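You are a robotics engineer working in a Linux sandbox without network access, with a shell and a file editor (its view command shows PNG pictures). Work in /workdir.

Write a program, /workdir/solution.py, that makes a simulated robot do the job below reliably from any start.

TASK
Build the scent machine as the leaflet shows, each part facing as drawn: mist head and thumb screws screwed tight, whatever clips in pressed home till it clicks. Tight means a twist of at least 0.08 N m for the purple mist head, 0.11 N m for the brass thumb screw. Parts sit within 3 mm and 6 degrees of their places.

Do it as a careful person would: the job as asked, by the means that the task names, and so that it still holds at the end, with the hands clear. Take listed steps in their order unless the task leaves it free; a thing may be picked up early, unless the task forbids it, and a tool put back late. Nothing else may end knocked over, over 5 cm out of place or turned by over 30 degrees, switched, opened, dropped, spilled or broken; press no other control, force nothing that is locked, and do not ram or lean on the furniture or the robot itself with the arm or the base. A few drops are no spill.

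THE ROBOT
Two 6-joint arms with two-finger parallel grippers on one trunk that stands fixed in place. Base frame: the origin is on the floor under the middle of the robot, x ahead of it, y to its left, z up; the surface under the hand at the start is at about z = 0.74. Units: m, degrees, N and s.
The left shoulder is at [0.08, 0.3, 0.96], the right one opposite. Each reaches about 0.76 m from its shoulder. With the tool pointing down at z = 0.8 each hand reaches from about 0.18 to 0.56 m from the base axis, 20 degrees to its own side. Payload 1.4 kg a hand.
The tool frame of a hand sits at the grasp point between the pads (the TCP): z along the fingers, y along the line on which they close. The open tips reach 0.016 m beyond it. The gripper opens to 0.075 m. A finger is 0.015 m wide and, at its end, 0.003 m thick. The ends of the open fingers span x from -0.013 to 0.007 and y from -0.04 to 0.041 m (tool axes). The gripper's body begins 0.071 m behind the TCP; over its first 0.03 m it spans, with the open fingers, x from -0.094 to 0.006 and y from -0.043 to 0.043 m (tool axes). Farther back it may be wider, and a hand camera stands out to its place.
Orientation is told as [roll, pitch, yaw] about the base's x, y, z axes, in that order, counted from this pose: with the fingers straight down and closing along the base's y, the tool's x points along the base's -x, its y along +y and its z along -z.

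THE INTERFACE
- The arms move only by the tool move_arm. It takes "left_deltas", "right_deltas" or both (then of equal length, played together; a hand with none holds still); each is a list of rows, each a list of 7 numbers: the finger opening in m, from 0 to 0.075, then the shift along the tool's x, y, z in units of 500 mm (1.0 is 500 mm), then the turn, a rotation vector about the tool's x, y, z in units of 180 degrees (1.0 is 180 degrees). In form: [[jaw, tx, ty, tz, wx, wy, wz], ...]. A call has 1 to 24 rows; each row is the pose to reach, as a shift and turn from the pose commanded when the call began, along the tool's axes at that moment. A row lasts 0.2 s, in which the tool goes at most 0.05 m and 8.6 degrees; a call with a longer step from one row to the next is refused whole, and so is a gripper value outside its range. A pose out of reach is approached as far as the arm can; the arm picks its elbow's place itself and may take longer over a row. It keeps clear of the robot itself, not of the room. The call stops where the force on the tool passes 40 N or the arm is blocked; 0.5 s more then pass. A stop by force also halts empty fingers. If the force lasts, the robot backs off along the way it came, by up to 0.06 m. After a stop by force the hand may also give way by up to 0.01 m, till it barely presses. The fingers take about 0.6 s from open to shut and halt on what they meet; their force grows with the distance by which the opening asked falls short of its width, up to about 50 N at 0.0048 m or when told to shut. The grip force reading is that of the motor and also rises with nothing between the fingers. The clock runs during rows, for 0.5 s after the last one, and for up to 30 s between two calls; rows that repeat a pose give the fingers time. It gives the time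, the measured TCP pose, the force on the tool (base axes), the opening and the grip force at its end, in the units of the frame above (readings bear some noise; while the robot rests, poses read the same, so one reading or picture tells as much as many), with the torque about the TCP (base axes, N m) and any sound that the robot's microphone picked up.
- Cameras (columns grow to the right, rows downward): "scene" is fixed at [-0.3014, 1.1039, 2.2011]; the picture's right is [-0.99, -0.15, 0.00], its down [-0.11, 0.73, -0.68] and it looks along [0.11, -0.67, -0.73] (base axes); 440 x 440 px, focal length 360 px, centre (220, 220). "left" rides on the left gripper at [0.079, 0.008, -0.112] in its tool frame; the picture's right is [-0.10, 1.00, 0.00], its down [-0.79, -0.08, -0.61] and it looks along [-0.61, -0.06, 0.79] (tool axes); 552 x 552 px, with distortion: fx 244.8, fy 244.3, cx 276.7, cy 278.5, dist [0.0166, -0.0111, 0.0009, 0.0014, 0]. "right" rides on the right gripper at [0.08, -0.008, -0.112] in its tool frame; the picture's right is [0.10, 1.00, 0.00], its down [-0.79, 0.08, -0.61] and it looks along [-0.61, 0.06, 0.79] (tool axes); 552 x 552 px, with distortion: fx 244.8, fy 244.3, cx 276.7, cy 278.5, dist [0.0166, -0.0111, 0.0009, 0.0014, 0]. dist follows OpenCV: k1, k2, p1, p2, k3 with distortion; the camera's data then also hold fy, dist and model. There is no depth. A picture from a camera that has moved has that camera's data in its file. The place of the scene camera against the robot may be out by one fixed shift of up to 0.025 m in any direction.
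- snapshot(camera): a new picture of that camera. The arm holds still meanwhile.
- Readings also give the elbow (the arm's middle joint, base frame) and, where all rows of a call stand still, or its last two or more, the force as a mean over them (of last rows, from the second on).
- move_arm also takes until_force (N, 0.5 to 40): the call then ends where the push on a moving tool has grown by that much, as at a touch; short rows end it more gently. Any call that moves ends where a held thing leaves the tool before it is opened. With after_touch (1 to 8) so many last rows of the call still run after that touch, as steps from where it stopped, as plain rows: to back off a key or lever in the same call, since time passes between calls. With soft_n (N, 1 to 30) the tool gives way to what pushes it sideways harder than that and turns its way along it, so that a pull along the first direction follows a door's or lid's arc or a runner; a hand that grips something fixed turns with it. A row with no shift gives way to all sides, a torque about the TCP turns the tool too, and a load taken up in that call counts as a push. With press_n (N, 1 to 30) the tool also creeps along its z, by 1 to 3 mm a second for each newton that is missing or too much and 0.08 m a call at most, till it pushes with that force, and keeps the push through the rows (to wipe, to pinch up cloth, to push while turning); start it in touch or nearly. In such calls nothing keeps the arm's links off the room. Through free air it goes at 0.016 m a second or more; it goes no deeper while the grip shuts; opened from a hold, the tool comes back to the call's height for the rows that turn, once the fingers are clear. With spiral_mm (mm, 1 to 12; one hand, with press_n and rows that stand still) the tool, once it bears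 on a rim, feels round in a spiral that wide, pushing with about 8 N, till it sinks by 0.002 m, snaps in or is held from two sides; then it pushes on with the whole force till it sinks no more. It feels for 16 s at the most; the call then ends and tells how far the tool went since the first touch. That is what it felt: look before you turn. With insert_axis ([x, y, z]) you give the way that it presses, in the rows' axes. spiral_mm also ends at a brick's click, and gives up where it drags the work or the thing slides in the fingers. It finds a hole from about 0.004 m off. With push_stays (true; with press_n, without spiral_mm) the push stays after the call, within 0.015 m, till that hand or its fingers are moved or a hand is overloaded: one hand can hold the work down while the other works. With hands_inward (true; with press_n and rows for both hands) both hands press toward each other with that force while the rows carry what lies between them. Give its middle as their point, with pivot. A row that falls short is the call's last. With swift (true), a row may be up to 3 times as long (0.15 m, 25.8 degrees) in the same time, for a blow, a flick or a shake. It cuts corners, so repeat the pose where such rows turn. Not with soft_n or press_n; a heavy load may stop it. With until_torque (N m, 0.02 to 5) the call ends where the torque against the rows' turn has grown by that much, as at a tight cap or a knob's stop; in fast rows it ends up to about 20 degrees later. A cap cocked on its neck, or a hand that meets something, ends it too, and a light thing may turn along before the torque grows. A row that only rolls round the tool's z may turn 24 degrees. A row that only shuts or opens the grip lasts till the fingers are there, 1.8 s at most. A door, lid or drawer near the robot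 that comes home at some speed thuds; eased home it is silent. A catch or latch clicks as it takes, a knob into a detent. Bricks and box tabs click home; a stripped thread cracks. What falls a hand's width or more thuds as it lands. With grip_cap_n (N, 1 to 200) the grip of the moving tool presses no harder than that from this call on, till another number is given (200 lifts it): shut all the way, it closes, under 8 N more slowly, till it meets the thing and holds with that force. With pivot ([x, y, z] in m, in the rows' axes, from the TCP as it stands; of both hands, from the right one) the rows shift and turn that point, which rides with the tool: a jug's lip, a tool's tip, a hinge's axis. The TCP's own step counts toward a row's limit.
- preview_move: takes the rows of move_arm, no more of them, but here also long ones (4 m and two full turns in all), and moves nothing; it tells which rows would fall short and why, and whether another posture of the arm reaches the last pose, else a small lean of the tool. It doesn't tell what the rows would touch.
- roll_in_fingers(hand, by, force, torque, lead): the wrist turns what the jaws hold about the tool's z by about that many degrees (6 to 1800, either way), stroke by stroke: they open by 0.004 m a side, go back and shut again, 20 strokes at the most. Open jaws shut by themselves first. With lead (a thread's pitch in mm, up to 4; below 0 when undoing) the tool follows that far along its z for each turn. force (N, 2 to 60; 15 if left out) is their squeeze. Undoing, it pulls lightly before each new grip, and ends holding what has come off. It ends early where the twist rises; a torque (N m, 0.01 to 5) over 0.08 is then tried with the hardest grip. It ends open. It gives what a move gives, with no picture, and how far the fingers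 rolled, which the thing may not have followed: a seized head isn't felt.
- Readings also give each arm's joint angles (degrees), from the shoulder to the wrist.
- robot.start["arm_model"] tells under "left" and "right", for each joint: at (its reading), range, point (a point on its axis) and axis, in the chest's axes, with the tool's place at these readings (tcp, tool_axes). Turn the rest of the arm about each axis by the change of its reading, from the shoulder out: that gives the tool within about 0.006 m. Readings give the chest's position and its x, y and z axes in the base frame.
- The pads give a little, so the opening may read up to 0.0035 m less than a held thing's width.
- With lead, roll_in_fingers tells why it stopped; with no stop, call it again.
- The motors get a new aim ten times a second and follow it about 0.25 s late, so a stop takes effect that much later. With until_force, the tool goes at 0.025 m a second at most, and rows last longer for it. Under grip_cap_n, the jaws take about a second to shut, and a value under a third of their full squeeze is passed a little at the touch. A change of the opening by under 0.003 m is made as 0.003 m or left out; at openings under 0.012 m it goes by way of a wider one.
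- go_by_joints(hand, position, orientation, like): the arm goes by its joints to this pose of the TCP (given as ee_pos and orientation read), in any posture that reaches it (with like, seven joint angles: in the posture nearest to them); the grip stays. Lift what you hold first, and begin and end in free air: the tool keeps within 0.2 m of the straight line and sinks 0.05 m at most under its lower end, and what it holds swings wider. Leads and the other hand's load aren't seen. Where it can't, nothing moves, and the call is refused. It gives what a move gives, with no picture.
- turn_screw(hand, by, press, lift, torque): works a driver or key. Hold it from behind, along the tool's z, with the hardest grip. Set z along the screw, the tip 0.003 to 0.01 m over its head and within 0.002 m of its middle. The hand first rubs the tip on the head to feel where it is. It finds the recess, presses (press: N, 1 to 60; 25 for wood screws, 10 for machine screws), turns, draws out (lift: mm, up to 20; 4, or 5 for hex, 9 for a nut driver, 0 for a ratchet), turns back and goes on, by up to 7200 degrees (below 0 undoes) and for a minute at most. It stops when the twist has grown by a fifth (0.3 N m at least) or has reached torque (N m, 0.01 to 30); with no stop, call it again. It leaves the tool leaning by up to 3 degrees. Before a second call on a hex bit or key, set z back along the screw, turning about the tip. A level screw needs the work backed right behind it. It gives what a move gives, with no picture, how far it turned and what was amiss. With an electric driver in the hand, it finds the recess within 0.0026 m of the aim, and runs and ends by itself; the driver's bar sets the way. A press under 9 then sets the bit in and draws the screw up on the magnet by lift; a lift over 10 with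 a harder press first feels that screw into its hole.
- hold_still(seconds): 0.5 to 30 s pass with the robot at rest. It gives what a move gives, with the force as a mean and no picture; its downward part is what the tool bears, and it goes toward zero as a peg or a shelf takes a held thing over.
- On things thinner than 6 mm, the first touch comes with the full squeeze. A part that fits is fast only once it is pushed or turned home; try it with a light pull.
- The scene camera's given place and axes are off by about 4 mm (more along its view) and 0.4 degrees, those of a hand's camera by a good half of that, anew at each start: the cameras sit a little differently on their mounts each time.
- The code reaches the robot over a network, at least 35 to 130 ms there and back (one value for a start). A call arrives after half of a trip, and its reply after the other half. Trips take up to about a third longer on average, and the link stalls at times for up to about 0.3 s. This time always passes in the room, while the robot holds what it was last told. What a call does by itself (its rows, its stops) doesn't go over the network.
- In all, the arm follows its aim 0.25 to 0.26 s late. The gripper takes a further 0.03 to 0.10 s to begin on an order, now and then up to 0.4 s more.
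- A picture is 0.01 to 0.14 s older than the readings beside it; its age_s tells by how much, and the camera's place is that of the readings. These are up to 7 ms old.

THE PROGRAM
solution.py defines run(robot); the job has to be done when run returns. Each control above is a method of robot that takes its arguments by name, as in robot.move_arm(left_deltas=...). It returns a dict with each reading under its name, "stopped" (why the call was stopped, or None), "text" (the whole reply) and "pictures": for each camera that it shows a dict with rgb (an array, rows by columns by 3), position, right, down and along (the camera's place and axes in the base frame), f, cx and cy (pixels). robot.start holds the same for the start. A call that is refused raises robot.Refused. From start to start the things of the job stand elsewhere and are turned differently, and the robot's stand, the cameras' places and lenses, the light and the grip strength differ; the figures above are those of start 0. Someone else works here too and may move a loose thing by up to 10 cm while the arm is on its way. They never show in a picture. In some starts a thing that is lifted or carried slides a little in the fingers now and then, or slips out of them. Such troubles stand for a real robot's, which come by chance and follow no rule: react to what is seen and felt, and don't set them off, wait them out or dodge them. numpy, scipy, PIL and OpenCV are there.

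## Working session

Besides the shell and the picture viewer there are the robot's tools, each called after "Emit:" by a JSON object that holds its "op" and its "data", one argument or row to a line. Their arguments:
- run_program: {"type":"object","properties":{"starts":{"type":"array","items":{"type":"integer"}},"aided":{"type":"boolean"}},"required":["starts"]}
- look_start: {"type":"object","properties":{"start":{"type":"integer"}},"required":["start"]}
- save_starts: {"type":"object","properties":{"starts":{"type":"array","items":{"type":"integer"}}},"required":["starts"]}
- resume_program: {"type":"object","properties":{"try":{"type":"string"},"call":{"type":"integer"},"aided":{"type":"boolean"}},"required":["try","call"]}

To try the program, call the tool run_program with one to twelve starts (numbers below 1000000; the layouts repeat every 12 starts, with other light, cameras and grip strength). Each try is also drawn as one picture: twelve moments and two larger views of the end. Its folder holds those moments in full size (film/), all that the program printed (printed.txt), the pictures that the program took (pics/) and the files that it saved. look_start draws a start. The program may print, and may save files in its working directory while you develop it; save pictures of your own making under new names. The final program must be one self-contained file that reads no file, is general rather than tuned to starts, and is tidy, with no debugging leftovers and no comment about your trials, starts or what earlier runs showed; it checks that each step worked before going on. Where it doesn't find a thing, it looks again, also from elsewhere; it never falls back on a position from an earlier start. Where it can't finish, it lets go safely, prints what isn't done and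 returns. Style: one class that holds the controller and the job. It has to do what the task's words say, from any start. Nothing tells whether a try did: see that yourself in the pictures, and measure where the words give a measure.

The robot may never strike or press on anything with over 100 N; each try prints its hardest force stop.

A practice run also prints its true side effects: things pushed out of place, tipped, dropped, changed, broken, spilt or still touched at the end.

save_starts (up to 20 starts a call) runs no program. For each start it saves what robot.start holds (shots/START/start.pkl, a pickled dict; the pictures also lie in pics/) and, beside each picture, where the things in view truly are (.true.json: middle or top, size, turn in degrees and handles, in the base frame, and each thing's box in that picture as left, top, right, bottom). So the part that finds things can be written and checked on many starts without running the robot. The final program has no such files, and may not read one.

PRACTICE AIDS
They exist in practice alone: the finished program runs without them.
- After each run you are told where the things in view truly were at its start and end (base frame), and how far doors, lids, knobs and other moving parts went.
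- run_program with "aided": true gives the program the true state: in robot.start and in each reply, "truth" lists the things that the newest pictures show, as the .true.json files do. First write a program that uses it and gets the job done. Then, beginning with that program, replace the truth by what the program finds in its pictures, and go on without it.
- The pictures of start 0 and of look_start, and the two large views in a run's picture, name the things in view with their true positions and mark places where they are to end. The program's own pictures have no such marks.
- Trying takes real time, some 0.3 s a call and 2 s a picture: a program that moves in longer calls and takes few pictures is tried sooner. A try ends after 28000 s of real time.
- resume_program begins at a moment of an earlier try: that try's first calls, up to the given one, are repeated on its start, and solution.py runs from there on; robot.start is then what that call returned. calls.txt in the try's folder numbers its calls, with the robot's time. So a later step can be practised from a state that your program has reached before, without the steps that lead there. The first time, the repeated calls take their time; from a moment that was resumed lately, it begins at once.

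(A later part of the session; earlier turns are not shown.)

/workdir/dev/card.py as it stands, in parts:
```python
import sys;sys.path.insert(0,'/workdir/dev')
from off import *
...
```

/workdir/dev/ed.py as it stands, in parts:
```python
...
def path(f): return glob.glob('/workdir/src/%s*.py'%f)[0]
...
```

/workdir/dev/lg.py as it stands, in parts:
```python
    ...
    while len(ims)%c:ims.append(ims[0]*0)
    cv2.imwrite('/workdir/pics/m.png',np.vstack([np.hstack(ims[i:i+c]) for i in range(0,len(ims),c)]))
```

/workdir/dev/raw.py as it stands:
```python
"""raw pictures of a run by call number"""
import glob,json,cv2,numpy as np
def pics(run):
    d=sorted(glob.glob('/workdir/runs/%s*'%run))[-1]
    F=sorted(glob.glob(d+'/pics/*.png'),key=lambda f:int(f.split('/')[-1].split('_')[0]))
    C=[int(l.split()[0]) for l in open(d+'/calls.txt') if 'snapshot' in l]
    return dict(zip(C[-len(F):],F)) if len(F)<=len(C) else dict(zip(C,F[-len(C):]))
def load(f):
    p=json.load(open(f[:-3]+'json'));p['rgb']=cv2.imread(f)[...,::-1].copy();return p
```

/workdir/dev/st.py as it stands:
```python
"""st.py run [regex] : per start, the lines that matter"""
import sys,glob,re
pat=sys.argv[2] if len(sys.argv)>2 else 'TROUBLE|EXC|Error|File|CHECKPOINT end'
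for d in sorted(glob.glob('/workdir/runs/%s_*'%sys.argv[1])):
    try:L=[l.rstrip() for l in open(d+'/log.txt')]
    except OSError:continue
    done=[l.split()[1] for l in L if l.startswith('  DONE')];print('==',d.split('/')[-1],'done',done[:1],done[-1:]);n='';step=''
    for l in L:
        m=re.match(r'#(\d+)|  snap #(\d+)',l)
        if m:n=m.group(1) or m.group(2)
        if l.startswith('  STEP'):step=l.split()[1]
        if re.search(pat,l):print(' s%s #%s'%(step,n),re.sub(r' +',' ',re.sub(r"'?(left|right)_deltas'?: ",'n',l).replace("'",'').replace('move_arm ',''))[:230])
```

Emit:
{"op": "run_program", "data": {
  "starts": [54,55,56,57,58,59],
  "aided": true
}}

```text
start 54: the program ran to its end; ended at 2362 s after 1440 calls; force stops 0; side effects: none; picture: runs/046_start54/film.png
truly, at the start (base frame, m): scent machine chassis middle [0.52, 0.075, 0.784], turned 175.0 degrees; black fan middle [0.413, -0.368, 0.76], turned 175.0 degrees; yellow air filter middle [0.453, -0.225, 0.768], turned -90.0 degrees; air pump middle [0.593, -0.132, 0.771], turned 96.0 degrees; square oil bottle middle [0.637, -0.323, 0.769], turned -56.0 degrees; white suction tube middle [0.562, -0.183, 0.769], turned 133.0 degrees; white cover middle [0.622, 0.385, 0.794], turned -90.0 degrees; blue cell middle [0.395, 0.401, 0.747], turned 104.0 degrees; blue cell middle [0.465, 0.413, 0.753], turned 43.0 degrees; blue cell middle [0.386, 0.533, 0.747], turned 24.0 degrees; red cell strap middle [0.488, 0.236, 0.745], turned 88.0 degrees; green circuit card middle [0.392, -0.082, 0.744], turned -141.0 degrees; orange air bridge middle [0.65, -0.261, 0.753], turned 173.0 degrees; purple mist head middle [0.514, -0.179, 0.761], turned -34.0 degrees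; brass thumb screw middle [0.696, -0.083, 0.752], turned 30.0 degrees; brass thumb screw middle [0.399, -0.219, 0.752], turned -164.0 degrees
truly, at the end (base frame, m): scent machine chassis middle [0.443, 0.116, 0.784], turned -88.0 degrees; white cover middle [0.443, 0.116, 0.791], turned -88.0 degrees; brass thumb screw middle [0.49, 0.152, 0.819], turned -32.0 degrees; brass thumb screw middle [0.398, 0.019, 0.819], turned -53.0 degrees; silver nozzle middle [0.47, 0.049, 0.83], turned 31.0 degrees; black timer wheel middle [0.397, 0.07, 0.827], turned -178.0 degrees; machine parts board middle [0.553, 0.385, 0.745], turned -90.0 degrees

start 55: the program ran to its end; ended at 1288 s after 828 calls; force stops 0; side effects: none; picture: runs/046_start55/film.png
truly, at the start (base frame, m): scent machine chassis middle [0.536, -0.005, 0.784], turned -30.0 degrees; black fan middle [0.612, -0.446, 0.766], turned -31.0 degrees; air pump middle [0.692, -0.396, 0.771], turned -61.0 degrees; square oil bottle middle [0.622, -0.238, 0.769], turned -156.0 degrees; white suction tube middle [0.404, -0.195, 0.763], turned -110.0 degrees; white cover middle [0.622, 0.285, 0.794], turned -90.0 degrees; blue cell middle [0.47, 0.402, 0.758], turned 136.0 degrees; blue cell middle [0.438, 0.316, 0.755], turned 161.0 degrees; blue cell middle [0.448, 0.121, 0.747], turned 0.0 degrees; blue cell middle [0.528, 0.368, 0.756], turned -90.0 degrees; red cell strap middle [0.517, 0.23, 0.751], turned 0.0 degrees; green circuit card middle [0.534, -0.181, 0.744], turned 4.0 degrees; orange air bridge middle [0.557, -0.287, 0.753], turned 35.0 degrees; purple mist head middle [0.605, -0.348, 0.761], turned 152.0 degrees; brass thumb screw middle [0.704, -0.175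, 0.752], turned 98.0 degrees; brass thumb screw middle [0.403, -0.322, 0.752], turned -86.0 degrees
truly, at the end (base frame, m): scent machine chassis middle [0.438, 0.022, 0.784], turned -89.0 degrees; black fan middle [0.612, -0.446, 0.766], turned -31.0 degrees; yellow air filter middle [0.482, -0.342, 0.768], turned -88.0 degrees; air pump middle [0.692, -0.396, 0.771], turned -61.0 degrees; square oil bottle middle [0.622, -0.238, 0.769], turned -156.0 degrees; white suction tube middle [0.404, -0.195, 0.763], turned -110.0 degrees; white cover middle [0.623, 0.284, 0.794], turned -90.0 degrees; blue cell middle [0.399, 0.096, 0.763], turned -89.0 degrees; blue cell middle [0.424, 0.096, 0.763], turned -90.0 degrees; blue cell middle [0.45, 0.097, 0.763], turned -89.0 degrees; blue cell middle [0.475, 0.097, 0.763], turned -90.0 degrees; red cell strap middle [0.437, 0.097, 0.776], turned 91.0 degrees; green circuit card middle [0.414, -0.045, 0.766], turned -89.0 degrees; orange air bridge middle [0.557, -0.287, 0.753], turned 35.0 degrees; purple mist head middle [0.605, -0.348, 0.761], turned 152.0 degrees; brass thumb screw middle [0.704, -0.175, 0.752], turned 98.0 degrees

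start 56: the program ran to its end; ended at 3642 s after 2116 calls; force stops 0; side effects: sm screw on the floor; picture: runs/046_start56/film.png
truly, at the start (base frame, m): scent machine chassis middle [0.506, 0.051, 0.784], turned -93.0 degrees; black fan middle [0.401, -0.284, 0.76], turned 106.0 degrees; air pump middle [0.53, -0.134, 0.765], turned -171.0 degrees; square oil bottle middle [0.61, -0.298, 0.769], turned 176.0 degrees; white cover middle [0.622, 0.349, 0.794], turned -89.0 degrees; blue cell middle [0.393, 0.465, 0.747], turned -81.0 degrees; blue cell middle [0.467, 0.429, 0.756], turned -89.0 degrees; blue cell middle [0.386, 0.295, 0.747], turned 133.0 degrees; blue cell middle [0.546, 0.496, 0.747], turned 0.0 degrees; red cell strap middle [0.518, 0.292, 0.751], turned 1.0 degrees; green circuit card middle [0.448, -0.121, 0.744], turned -113.0 degrees; orange air bridge middle [0.617, -0.184, 0.753], turned -9.0 degrees; purple mist head middle [0.686, -0.133, 0.755], turned -12.0 degrees; brass thumb screw middle [0.663, -0.352, 0.758], turned 167.0 degrees; brass thumb screw middle [0.619, -0.364, 0.758], turned -34.0 degrees; silver nozzle middle [0.477, 0.377, 0.755], turned -105.0 degrees
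truly, at the end (base frame, m): scent machine chassis middle [0.436, 0.082, 0.784], turned -91.0 degrees; white cover middle [0.436, 0.082, 0.791], turned -91.0 degrees; purple mist head middle [0.46, 0.014, 0.804], turned -25.0 degrees; brass thumb screw middle [0.485, 0.116, 0.819], turned -174.0 degrees; silver nozzle middle [0.477, 0.377, 0.755], turned -105.0 degrees; black timer wheel middle [0.433, 0.37, 0.753], turned 172.0 degrees; machine parts board middle [0.553, 0.348, 0.745], turned -89.0 degrees

start 57: the program ran to its end; ended at 2586 s after 1586 calls; force stops 1, the hardest at 40 N; side effects: none; picture: runs/046_start57/film.png
truly, at the start (base frame, m): scent machine chassis middle [0.532, -0.069, 0.784], turned 109.0 degrees; black fan middle [0.639, -0.338, 0.766], turned -105.0 degrees; yellow air filter middle [0.453, -0.375, 0.768], turned -90.0 degrees; air pump middle [0.709, -0.322, 0.765], turned -132.0 degrees; square oil bottle middle [0.499, -0.34, 0.769], turned -159.0 degrees; white suction tube middle [0.501, -0.288, 0.769], turned -125.0 degrees; white cover middle [0.622, 0.235, 0.794], turned -90.0 degrees; blue cell middle [0.396, 0.297, 0.753], turned -176.0 degrees; blue cell middle [0.471, 0.349, 0.758], turned -90.0 degrees; blue cell middle [0.456, 0.251, 0.753], turned -18.0 degrees; blue cell middle [0.489, 0.074, 0.747], turned -179.0 degrees; red cell strap middle [0.519, 0.199, 0.751], turned 166.0 degrees; green circuit card middle [0.703, -0.407, 0.746], turned 90.0 degrees; orange air bridge middle [0.578, -0.381, 0.753], turned -35.0 degrees; purple mist head middle [0.61, -0.466, 0.761], turned -133.0 degrees; brass thumb screw middle [0.398, -0.253, 0.752], turned 115.0 degrees
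truly, at the end (base frame, m): scent machine chassis middle [0.44, -0.078, 0.784], turned -90.0 degrees; white cover middle [0.44, -0.078, 0.791], turned -89.0 degrees; purple mist head middle [0.466, -0.146, 0.804], turned 85.0 degrees; brass thumb screw middle [0.488, -0.043, 0.823], turned 174.0 degrees; silver nozzle middle [0.467, 0.201, 0.755], turned 115.0 degrees; black timer wheel middle [0.394, 0.209, 0.747], turned 151.0 degrees; machine parts board middle [0.556, 0.237, 0.745], turned -91.0 degrees; machine fittings board middle [0.553, -0.375, 0.763], turned -90.0 degrees; scent machine leaflet middle [0.891, 0.009, 0.873], turned -91.0 degrees

start 58: the program ran to its end; ended at 2821 s after 1697 calls; force stops 0; side effects: none; picture: runs/046_start58/film.png
truly, at the start (base frame, m): scent machine chassis middle [0.566, -0.055, 0.784], turned -6.0 degrees; black fan middle [0.451, -0.322, 0.766], turned 74.0 degrees; yellow air filter middle [0.403, -0.375, 0.768], turned -90.0 degrees; air pump middle [0.443, -0.374, 0.771], turned 125.0 degrees; square oil bottle middle [0.538, -0.33, 0.769], turned -90.0 degrees; white suction tube middle [0.649, -0.228, 0.763], turned 72.0 degrees; white cover middle [0.572, 0.235, 0.794], turned -90.0 degrees; blue cell middle [0.343, 0.294, 0.752], turned 147.0 degrees; blue cell middle [0.422, 0.252, 0.753], turned -147.0 degrees; blue cell middle [0.43, 0.378, 0.747], turned 1.0 degrees; blue cell middle [0.478, 0.318, 0.756], turned -90.0 degrees; red cell strap middle [0.467, 0.18, 0.751], turned 0.0 degrees; green circuit card middle [0.345, -0.269, 0.745], turned 75.0 degrees; orange air bridge middle [0.56, -0.433, 0.753], turned 177.0 degrees; purple mist head middle [0.625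, -0.475, 0.761], turned 51.0 degrees; brass thumb screw middle [0.624, -0.339, 0.758], turned 33.0 degrees
truly, at the end (base frame, m): scent machine chassis middle [0.396, -0.088, 0.784], turned -90.0 degrees; white cover middle [0.397, -0.088, 0.791], turned -90.0 degrees; brass thumb screw middle [0.349, -0.184, 0.819], turned -71.0 degrees; brass thumb screw middle [0.444, -0.054, 0.819], turned -11.0 degrees; silver nozzle middle [0.422, -0.156, 0.83], turned 145.0 degrees; black timer wheel middle [0.35, -0.133, 0.827], turned 75.0 degrees; machine fittings board middle [0.503, -0.376, 0.763], turned -90.0 degrees; machine parts board middle [0.504, 0.235, 0.745], turned -90.0 degrees

start 59: the program ran to its end; ended at 2677 s after 1551 calls; force stops 0; side effects: none; picture: runs/046_start59/film.png
truly, at the start (base frame, m): scent machine chassis middle [0.587, 0.073, 0.784], turned -116.0 degrees; black fan middle [0.572, -0.387, 0.746], turned 6.0 degrees; yellow air filter middle [0.453, -0.225, 0.768], turned -90.0 degrees; air pump middle [0.597, -0.138, 0.771], turned -80.0 degrees; square oil bottle middle [0.657, -0.304, 0.769], turned 72.0 degrees; white suction tube middle [0.415, -0.221, 0.773], turned 169.0 degrees; white cover middle [0.622, 0.385, 0.794], turned -90.0 degrees; blue cell middle [0.521, 0.528, 0.747], turned 10.0 degrees; blue cell middle [0.452, 0.288, 0.753], turned -99.0 degrees; blue cell middle [0.565, 0.235, 0.747], turned 177.0 degrees; blue cell middle [0.419, 0.553, 0.747], turned -140.0 degrees; red cell strap middle [0.517, 0.33, 0.751], turned 0.0 degrees; green circuit card middle [0.551, -0.119, 0.75], turned -41.0 degrees; orange air bridge middle [0.509, -0.166, 0.753], turned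 -104.0 degrees; purple mist head middle [0.479, -0.302, 0.761], turned 26.0 degrees; brass thumb screw middle [0.462, -0.371, 0.752], turned 155.0 degrees
truly, at the end (base frame, m): scent machine chassis middle [0.431, 0.034, 0.784], turned -89.0 degrees; white cover middle [0.431, 0.034, 0.791], turned -90.0 degrees; brass thumb screw middle [0.384, -0.063, 0.819], turned 58.0 degrees; brass thumb screw middle [0.479, 0.068, 0.819], turned -160.0 degrees; silver nozzle middle [0.456, -0.034, 0.828], turned 178.0 degrees; black timer wheel middle [0.384, -0.012, 0.827], turned -162.0 degrees; machine parts board middle [0.554, 0.387, 0.745], turned -90.0 degrees
```

```bash
cd /workdir; python3 dev/st.py 046 'TROUBLE|EXC|Error|CHECKPOINT end' | cut -c1-170
```

```text
== 046_start54 done ['0'] ['17']
 s9 #602  TROUBLE the pump cannot be put in as it is held
 s11 #764  TROUBLE the machine is not where it was
 s16 #1352  TROUBLE the wheel is not where it was
 s17 #1438  CHECKPOINT end call 1438 clock 2357 real 1742 cpu 197
== 046_start55 done ['0'] ['4']
 s2 #370  TROUBLE the cell does not sit in its place
 s5 #512  TROUBLE the left hand did not get through its move (stopped in row 5 (left hand): the held thing left the tool; the commanded pose is now the measured one)
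 s5 #632  TROUBLE the strap did not click
 s5 #655  TROUBLE the strap did not click
 s5 #678  TROUBLE the strap did not click
 s5 #700  TROUBLE the strap did not click
 s5 #727  TROUBLE the strap did not click
 s5 #753  TROUBLE the strap did not click
 s5 #780  TROUBLE the strap did not click
 s5 #805  TROUBLE the strap did not click
 s5 #828  TROUBLE the strap did not click
 s5 #828  EXC Traceback (most recent call last):
== 046_start56 done ['0'] ['14']
 s12 #877  TROUBLE the machine is not where it was
 s15 #1184  TROUBLE the screw does not sit in its place
 s15 #1335  TROUBLE the screw is not to be found
 s15 #1411  TROUBLE the left hand did not get through its move (None)
 s15 #1536  TROUBLE the screw is not to be found
 s15 #1610  TROUBLE the left hand did not get through its move (None)
 s15 #1710  TROUBLE the left hand did not get through its move (None)
 s15 #1833  TROUBLE the screw is not to be found
 s15 #1959  TROUBLE the screw is not to be found
 s15 #2042  TROUBLE the left hand did not get through its move (None)
 s15 #2116  TROUBLE the left hand did not get through its move (None)
 s15 #2116  EXC Traceback (most recent call last):
== 046_start57 done ['0'] ['13']
 s2 #259  TROUBLE the right hand did not get through its move (None)
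 s3 #346  TROUBLE the right hand did not get through its move (None)
 s3 #360  TROUBLE the cell is not where it was
 s4 #493  TROUBLE the card is not where it was
 s4 #503  TROUBLE the card is not where it was
 s4 #513  TROUBLE the card is not where it was
 s4 #523  TROUBLE the card is not where it was
 s4 #533  TROUBLE the card is not where it was
 s4 #552  TROUBLE the card has to be taken in another way
 s4 #576  TROUBLE the fingers shut to 5 mm on the card
 s4 #604  TROUBLE the fingers shut to 58 mm on the card
 s7 #1008  TROUBLE the fan does not go in
 s14 #1467  TROUBLE the screw does not sit in its place
 s14 #1514  TROUBLE the right hand did not get through its move (stopped in row 19 (right hand): the force on the tool passed its limit at 40 N (the readings are from aft
 s14 #1522  TROUBLE the screw is too far off to be turned
 s14 #1530  TROUBLE the screw is too far off to be turned
 s14 #1538  TROUBLE the screw is too far off to be turned
 s14 #1546  TROUBLE the screw is too far off to be turned
 s14 #1554  TROUBLE the screw is too far off to be turned
 s14 #1562  TROUBLE the screw is too far off to be turned
 s14 #1570  TROUBLE the screw is too far off to be turned
 s14 #1586  TROUBLE the screw is not tight
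 s14 #1586  EXC Traceback (most recent call last):
== 046_start58 done ['0'] ['17']
 s2 #369  TROUBLE the cell cannot be put in as it is held
 s14 #1101  TROUBLE the screw is not where it was
 s14 #1146  TROUBLE the screw does not sit in its place
 s14 #1172  TROUBLE the fingers shut to 18 mm on the screw
 s15 #1386  TROUBLE the screw is not where it was
 s15 #1422  TROUBLE the screw does not sit in its place
 s17 #1603  TROUBLE the nozzle is not where it was
 s17 #1615  TROUBLE the nozzle is not where it was
 s17 #1627  TROUBLE the nozzle is not where it was
 s17 #1639  TROUBLE the nozzle is not where it was
 s17 #1651  TROUBLE the nozzle is not where it was
 s17 #1695  CHECKPOINT end call 1695 clock 2817 real 1929 cpu 203
== 046_start59 done ['0'] ['17']
 s4 #385  TROUBLE the card is not where it was
 s4 #414  TROUBLE the fingers shut to 0 mm on the card
 s4 #431  TROUBLE the fingers shut to 11 mm on the card
 s7 #637  TROUBLE the fingers shut to 49 mm on the fan
 s12 #980  TROUBLE the mist head does not sit in its place
 s14 #1174  TROUBLE a move of the left hand was refused (row 1 steps farther than a row can; nothing moved)
 s17 #1549  CHECKPOINT end call 1549 clock 2671 real 1964 cpu 198
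```

```bash
cd /workdir; python3 dev/lg.py 046_start55 495 660 'anchor|settled|register 1' | cut -c1-170 | head -120
```

```text
496 register 3 0.80 1121.89 [ 0.44 0.18 1.96 -0.35 0.17 0.11]
496 is_in card 0.85 0.65 [-0.13 -0.07 -0.94 0.81 -2.29 0.58]
496 TRUE(ch) card [ 67. -25. 26.] yaw 1 tilt 1.0
496 DONE 4 card
496 CHECKPOINT s5 call 496 clock 814 real 635 cpu 117
496 STEP 5 strap
500 examine strap [(1.44, 0.94, ([ 2.17, -1.57, -0.28, 0.14, -0.67, 0.65])), (1.44, 0.94, ([ 2.48, -1.61, -0.79, 0.15, -0.7 , 0.65]))]
500 plan strap 4.4 left [] 16 [-0. -3.7 13.5] tilts 16.6 10.0 z 35.5 [4.4, 23.8, inf, inf]
502 before strap 1.26 0.76 [ 0.47 -0.43 -0.63 0.21 0.7 -0.27]
#509 t835 l {n2, grip_cap_n: 45} F[1.1, -1.0, 1.9] w15.2 g38
511 held strap 1.28 0.85 [-0.98 0.13 2.23 0.6 0.49 0.19]
#512 t839 l {n24} F[-0.2, -0.1, 0.6] w0.0 g34 row 5 (left hand): the held thing left the tool
512 behind (148.38329077242219, 80.17886358455286) [ 12.8 37.3 88.8 40.3 85.3 -63.8] [15.3 3.0 -5.1 6.9 11.2 94.9]
512 TROUBLE the left hand did not get through its move (row 5 (left hand): the held thing left the tool; the commanded pose is now the measured one)
521 examine strap [(1.14, 0.73, ([-12.67, 2.83, -0.26, -1.26, 9.31, -5.12])), (1.3, 0.86, ([-11.27, 5.93, -3.03, -16.61, -2.99, 174.44]))]
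521 plan strap 1.9 left [] 16 [ -0. -26.5 12. ] tilts 1.0 0.0 z 35.5 [2.0, 21.0, inf, inf]
523 before strap 1.44 0.96 [ 1.14 0.74 -0.91 -1.08 -0.16 -0.26]
#527 t860 l {n2, grip_cap_n: 45} F[-4.0, -1.1, 1.1] w15.2 g37
529 held strap 1.32 0.92 [-0.11 0.36 -0.36 -0.05 -1.88 -0.4 ]
532 register 5 0.81 1467.01 [-1.68 -0.4 0.64 -0.12 0.09 -0.4 ]
532 held strap 1.35 0.88 [-0.12 0.27 0.14 0.16 -1.61 -0.41]
534 held strap 1.40 0.92 [-0.16 0.4 -0.24 0.07 -2.1 -0.46]
538 held strap 1.41 0.93 [-0.34 0.39 -0.13 0.24 -2.47 -0.52]
541 TRUE(ch) strap [-74. -2. 47.] yaw -180 tilt 178.0
544 bear 7 [-0.7 0.6 -7.8 0.2 0.0 0.0]
544 lift [-0.4 0.4 0.5]
545 bear 13 [-0.1 -0.2 -1.3 -0. 0.1 -0.1 ]
546 bear 19 [-0.1 -0.1 -2.1 -0.2 0.1 -0.0]
547 bear 25 [-0.4 0.3 -2.9 -0.2 0.2 -0.0]
548 bear 31 [-2.3 1.7 -5.6 -0.0 0.7 0.1 ]
549 lift [-1.1 0.7 0.2]
551 register 4 0.83 1368.43 [-1.05 -0.42 0.44 0.05 0.03 0.03]
551 held strap 1.36 0.89 [-0.05 0.28 -0.8 -0.06 -3.33 -0.32]
553 held strap 1.42 0.93 [-0.33 0.34 -0.72 0.15 -4.05 -0.45]
559 held strap 1.43 0.94 [-0.45 0.37 -0.69 0.29 -4.34 -0.48]
564 TRUE(ch) strap [-74. -2. 46.] yaw -180 tilt 178.0
567 bear 7 [ 0.2 0.6 -0.4 0.0 0.1 0.0]
567 lift [-0.1 0.7 7.6]
#568 t920 l {n6, press_n: 7, spiral_mm: 6} F[-4.7, 2.5, 7.4] w15.0 g37 the left went: [-0.0005, -0.0002, -0.0001]
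568 lift [-1.9 -1.0 5.5]
570 lift [-3.1 -0.7 7.4 ]
572 register 4 0.86 1322.30 [-0.45 0.25 1.28 -0. -0.05 -0.07]
572 held strap 1.26 0.79 [ 0.08 0.06 -2. -0.04 -6.58 0.01]
574 held strap 1.37 0.88 [-0.01 0.18 -2.61 0.02 -7.9 -0.16]
580 held strap 1.40 0.91 [-0.09 0.24 -2.84 0.04 -8.66 -0.27]
583 TRUE(ch) strap [-73. 0. 48.] yaw -180 tilt 180.0
586 bear 7 [ 0.0 -0.2 -1.2 0.0 -0.4 -0.1 ]
586 lift [ 0.3 -1.1 7.1]
#587 t939 l {n6, press_n: 7, spiral_mm: 6} F[2.5, -0.6, -0.2] w15.0 g37 the left went: [0.0004, 0.0012, -0.0064] | row 6 (left hand): SANK
587 lift [-0.5 -0.9 1.0]
589 bear 13 [ 1.9 0.1 -2.9 0.0 -0.2 0.1 ]
590 bear 19 [ 1.3 -0.1 -3.9 0.0 -0.1 0. ]
591 bear 25 [ 1.2 0.3 -4.8 0.0 -0.1 0.1 ]
592 bear 31 [-0.7 0.5 -6.4 0.0 0.2 0.0]
593 lift [-0.9 0.0 -0.6]
595 register 4 0.88 1301.55 [-1.07 -0.67 -0.11 -0.01 -0. -0.11]
595 held strap 1.26 0.80 [ 0.02 -0.02 -2.78 0.04 -8.44 0.07]
597 held strap 1.37 0.90 [ 0.15 0.16 -3.94 0.05 -10.5 -0.18]
601 held strap 1.38 0.91 [ 0.16 0.26 -4.33 -0.01 -11.38 -0.31]
606 TRUE(ch) strap [-72. 0. 46.] yaw -180 tilt 179.0
609 bear 7 [ 0.4 -0.5 -1.0 0.0 -0.4 -0.2 ]
609 lift [ 0.3 -1.7 7.8]
#610 t973 l {n6, press_n: 7, spiral_mm: 6} F[0.9, -0.2, 0.6] w15.2 g37 the left went: [0.0, 0.0012, -0.007] | row 6 (left hand): SANK
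610 lift [-1.4 -0.2 0.5]
616 register 3 0.38 1128.56 [ 0.75 -0.84 0.74 -0.42 0.03 0.4 ]
616 register 6 0.70 1199.58 [ 3.18 -0.8 1.01 -0.14 -0.12 0.31]
618 register 3 0.85 1201.47 [ 0.15 0.54 0.95 -0.24 0.05 0.13]
618 is_in strap 1.42 0.94 [-0.29 -0.19 0.91 -0.31 0.08 0. ]
618 TRUE(ch) strap [-75.0 0.3 36. ] yaw -180 tilt 180.0
#619 t991 l {n2, grip_cap_n: 15} F[-0.1, -0.6, 0.6] w0.0 g33
621 register 4 0.77 1061.81 [-1.74 -0.46 0.28 -0.03 0.17 -0.35]
626 touched [-0.0 -1.4 0.5 -0.0 0.0 -0.0]
627 bear 13 [-0.4 -0.1 -0.8 -0.2 0.1 0. ]
628 bear 19 [-0.7 0.1 -1.8 0.0 0.1 0. ]
629 bear 25 [-0.4 0.4 -2.6 0.1 0.4 0.1]
630 bear 31 [-2.8 1.5 -5.2 0.4 0.8 0.1]
632 TROUBLE the strap did not click
638 register 3 0.85 1213.42 [ 1.58 0.66 0.92 -0.21 0.05 0.38]
640 register 3 0.75 1162.98 [-0.04 -0.6 0.96 -0.12 -0.13 -0.19]
640 is_in strap 1.41 0.93 [-0.17 -0.06 0.91 -0.26 0.02 0.01]
640 TRUE(ch) strap [-75.0 0.3 36. ] yaw -180 tilt 180.0
#641 t1024 l {n2, grip_cap_n: 15} F[0.5, 0.6, 0.1] w0.0 g0
643 register 4 0.82 1524.11 [-0.82 0.82 0.34 -0.08 -0.09 0.04]
649 touched [ 1.2 -1.2 -0.3 -0.4 -0.0 0.1]
650 bear 13 [ 0.2 1.1 -1.2 0.0 -0.0 0.1 ]
651 bear 19 [ 0.0 1.4 -1.9 0.0 0.1 0.1 ]
652 bear 25 [-0.1 1.3 -2.5 0.2 0.3 0. ]
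653 bear 31 [-3.1 1.7 -6.3 0.5 0.6 -0.0]
655 TROUBLE the strap did not click
```

```bash
cd /workdir; grep -c heard runs/046_start55/log.txt; grep heard runs/046_start55/log.txt | cut -c1-140; cat > dev/zoom.py <<'E'
"""zoom.py run call[:u,v[,half]] ... : raw pictures (turned upright), zoomed"""
import sys;sys.path.insert(0,'/workdir/dev')
from raw import *
P=pics(sys.argv[1]);ims=[]
for a in sys.argv[2:]:
    k,_,r=a.partition(':');k=min(P,key=lambda n:abs(n-int(k)));u,v,h=(list(map(int,r.split(',')))+[90])[:3] if r else (276,370,180)
    im=cv2.imread(P[k])[::-1,::-1];im=cv2.getRectSubPix(np.ascontiguousarray(im),(2*h,2*h),(u,v))
    im=cv2.resize((np.clip(im/255*1.15,0,1)**.8*255).astype('u1'),(480,480),interpolation=cv2.INTER_CUBIC);cv2.putText(im,str(k),(3,14),0,.5,(0,255,255),1);ims.append(im)
c=min(len(ims),4)
while len(ims)%c:ims.append(ims[0]*0)
cv2.imwrite('/workdir/pics/m.png',np.vstack([np.hstack(ims[i:i+c]) for i in range(0,len(ims),c)]))
E
python3 dev/zoom.py 046_start55 498 500 502 511 519 521 523 618 && echo ok
```

```text
5
#278 t501 move_arm l {'left_deltas': 6} F[0.0, 0.0, 9.6] w0.0 g0 heard: snap
#327 t572 move_arm l {'left_deltas': 7} F[-0.4, -0.2, 10.4] w0.0 g34 heard: snap
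#390 t657 move_arm l {'left_deltas': 7} F[0.6, -0.1, 10.0] w0.0 g0 heard: snap
#435 t722 move_arm l {'left_deltas': 6} F[0.0, 0.3, 11.5] w0.0 g0 heard: snap
#489 t804 move_arm l {'left_deltas': 7} F[-0.7, 1.5, 10.1] w49.0 g42 heard: snap
ok
```

```bash
cd /workdir; wc -l src/*.py; ls runs | tail -20
```

```text
   292 src/a_geom.py
    97 src/b_shapes.py
   118 src/c_vision.py
   263 src/d_search.py
   119 src/e_plan.py
   105 src/f_grasp.py
    70 src/m_class.py
   277 src/n_see.py
   162 src/o_move.py
   150 src/p_survey.py
   382 src/q_handle.py
   389 src/r_job.py
  2424 total
039_start45
039_start46
039_start47
040_start42
041_start48
041_start49
041_start50
041_start51
041_start52
041_start53
042_start48
043_start48
044_start48
045_start51
046_start54
046_start55
046_start56
046_start57
046_start58
046_start59
```

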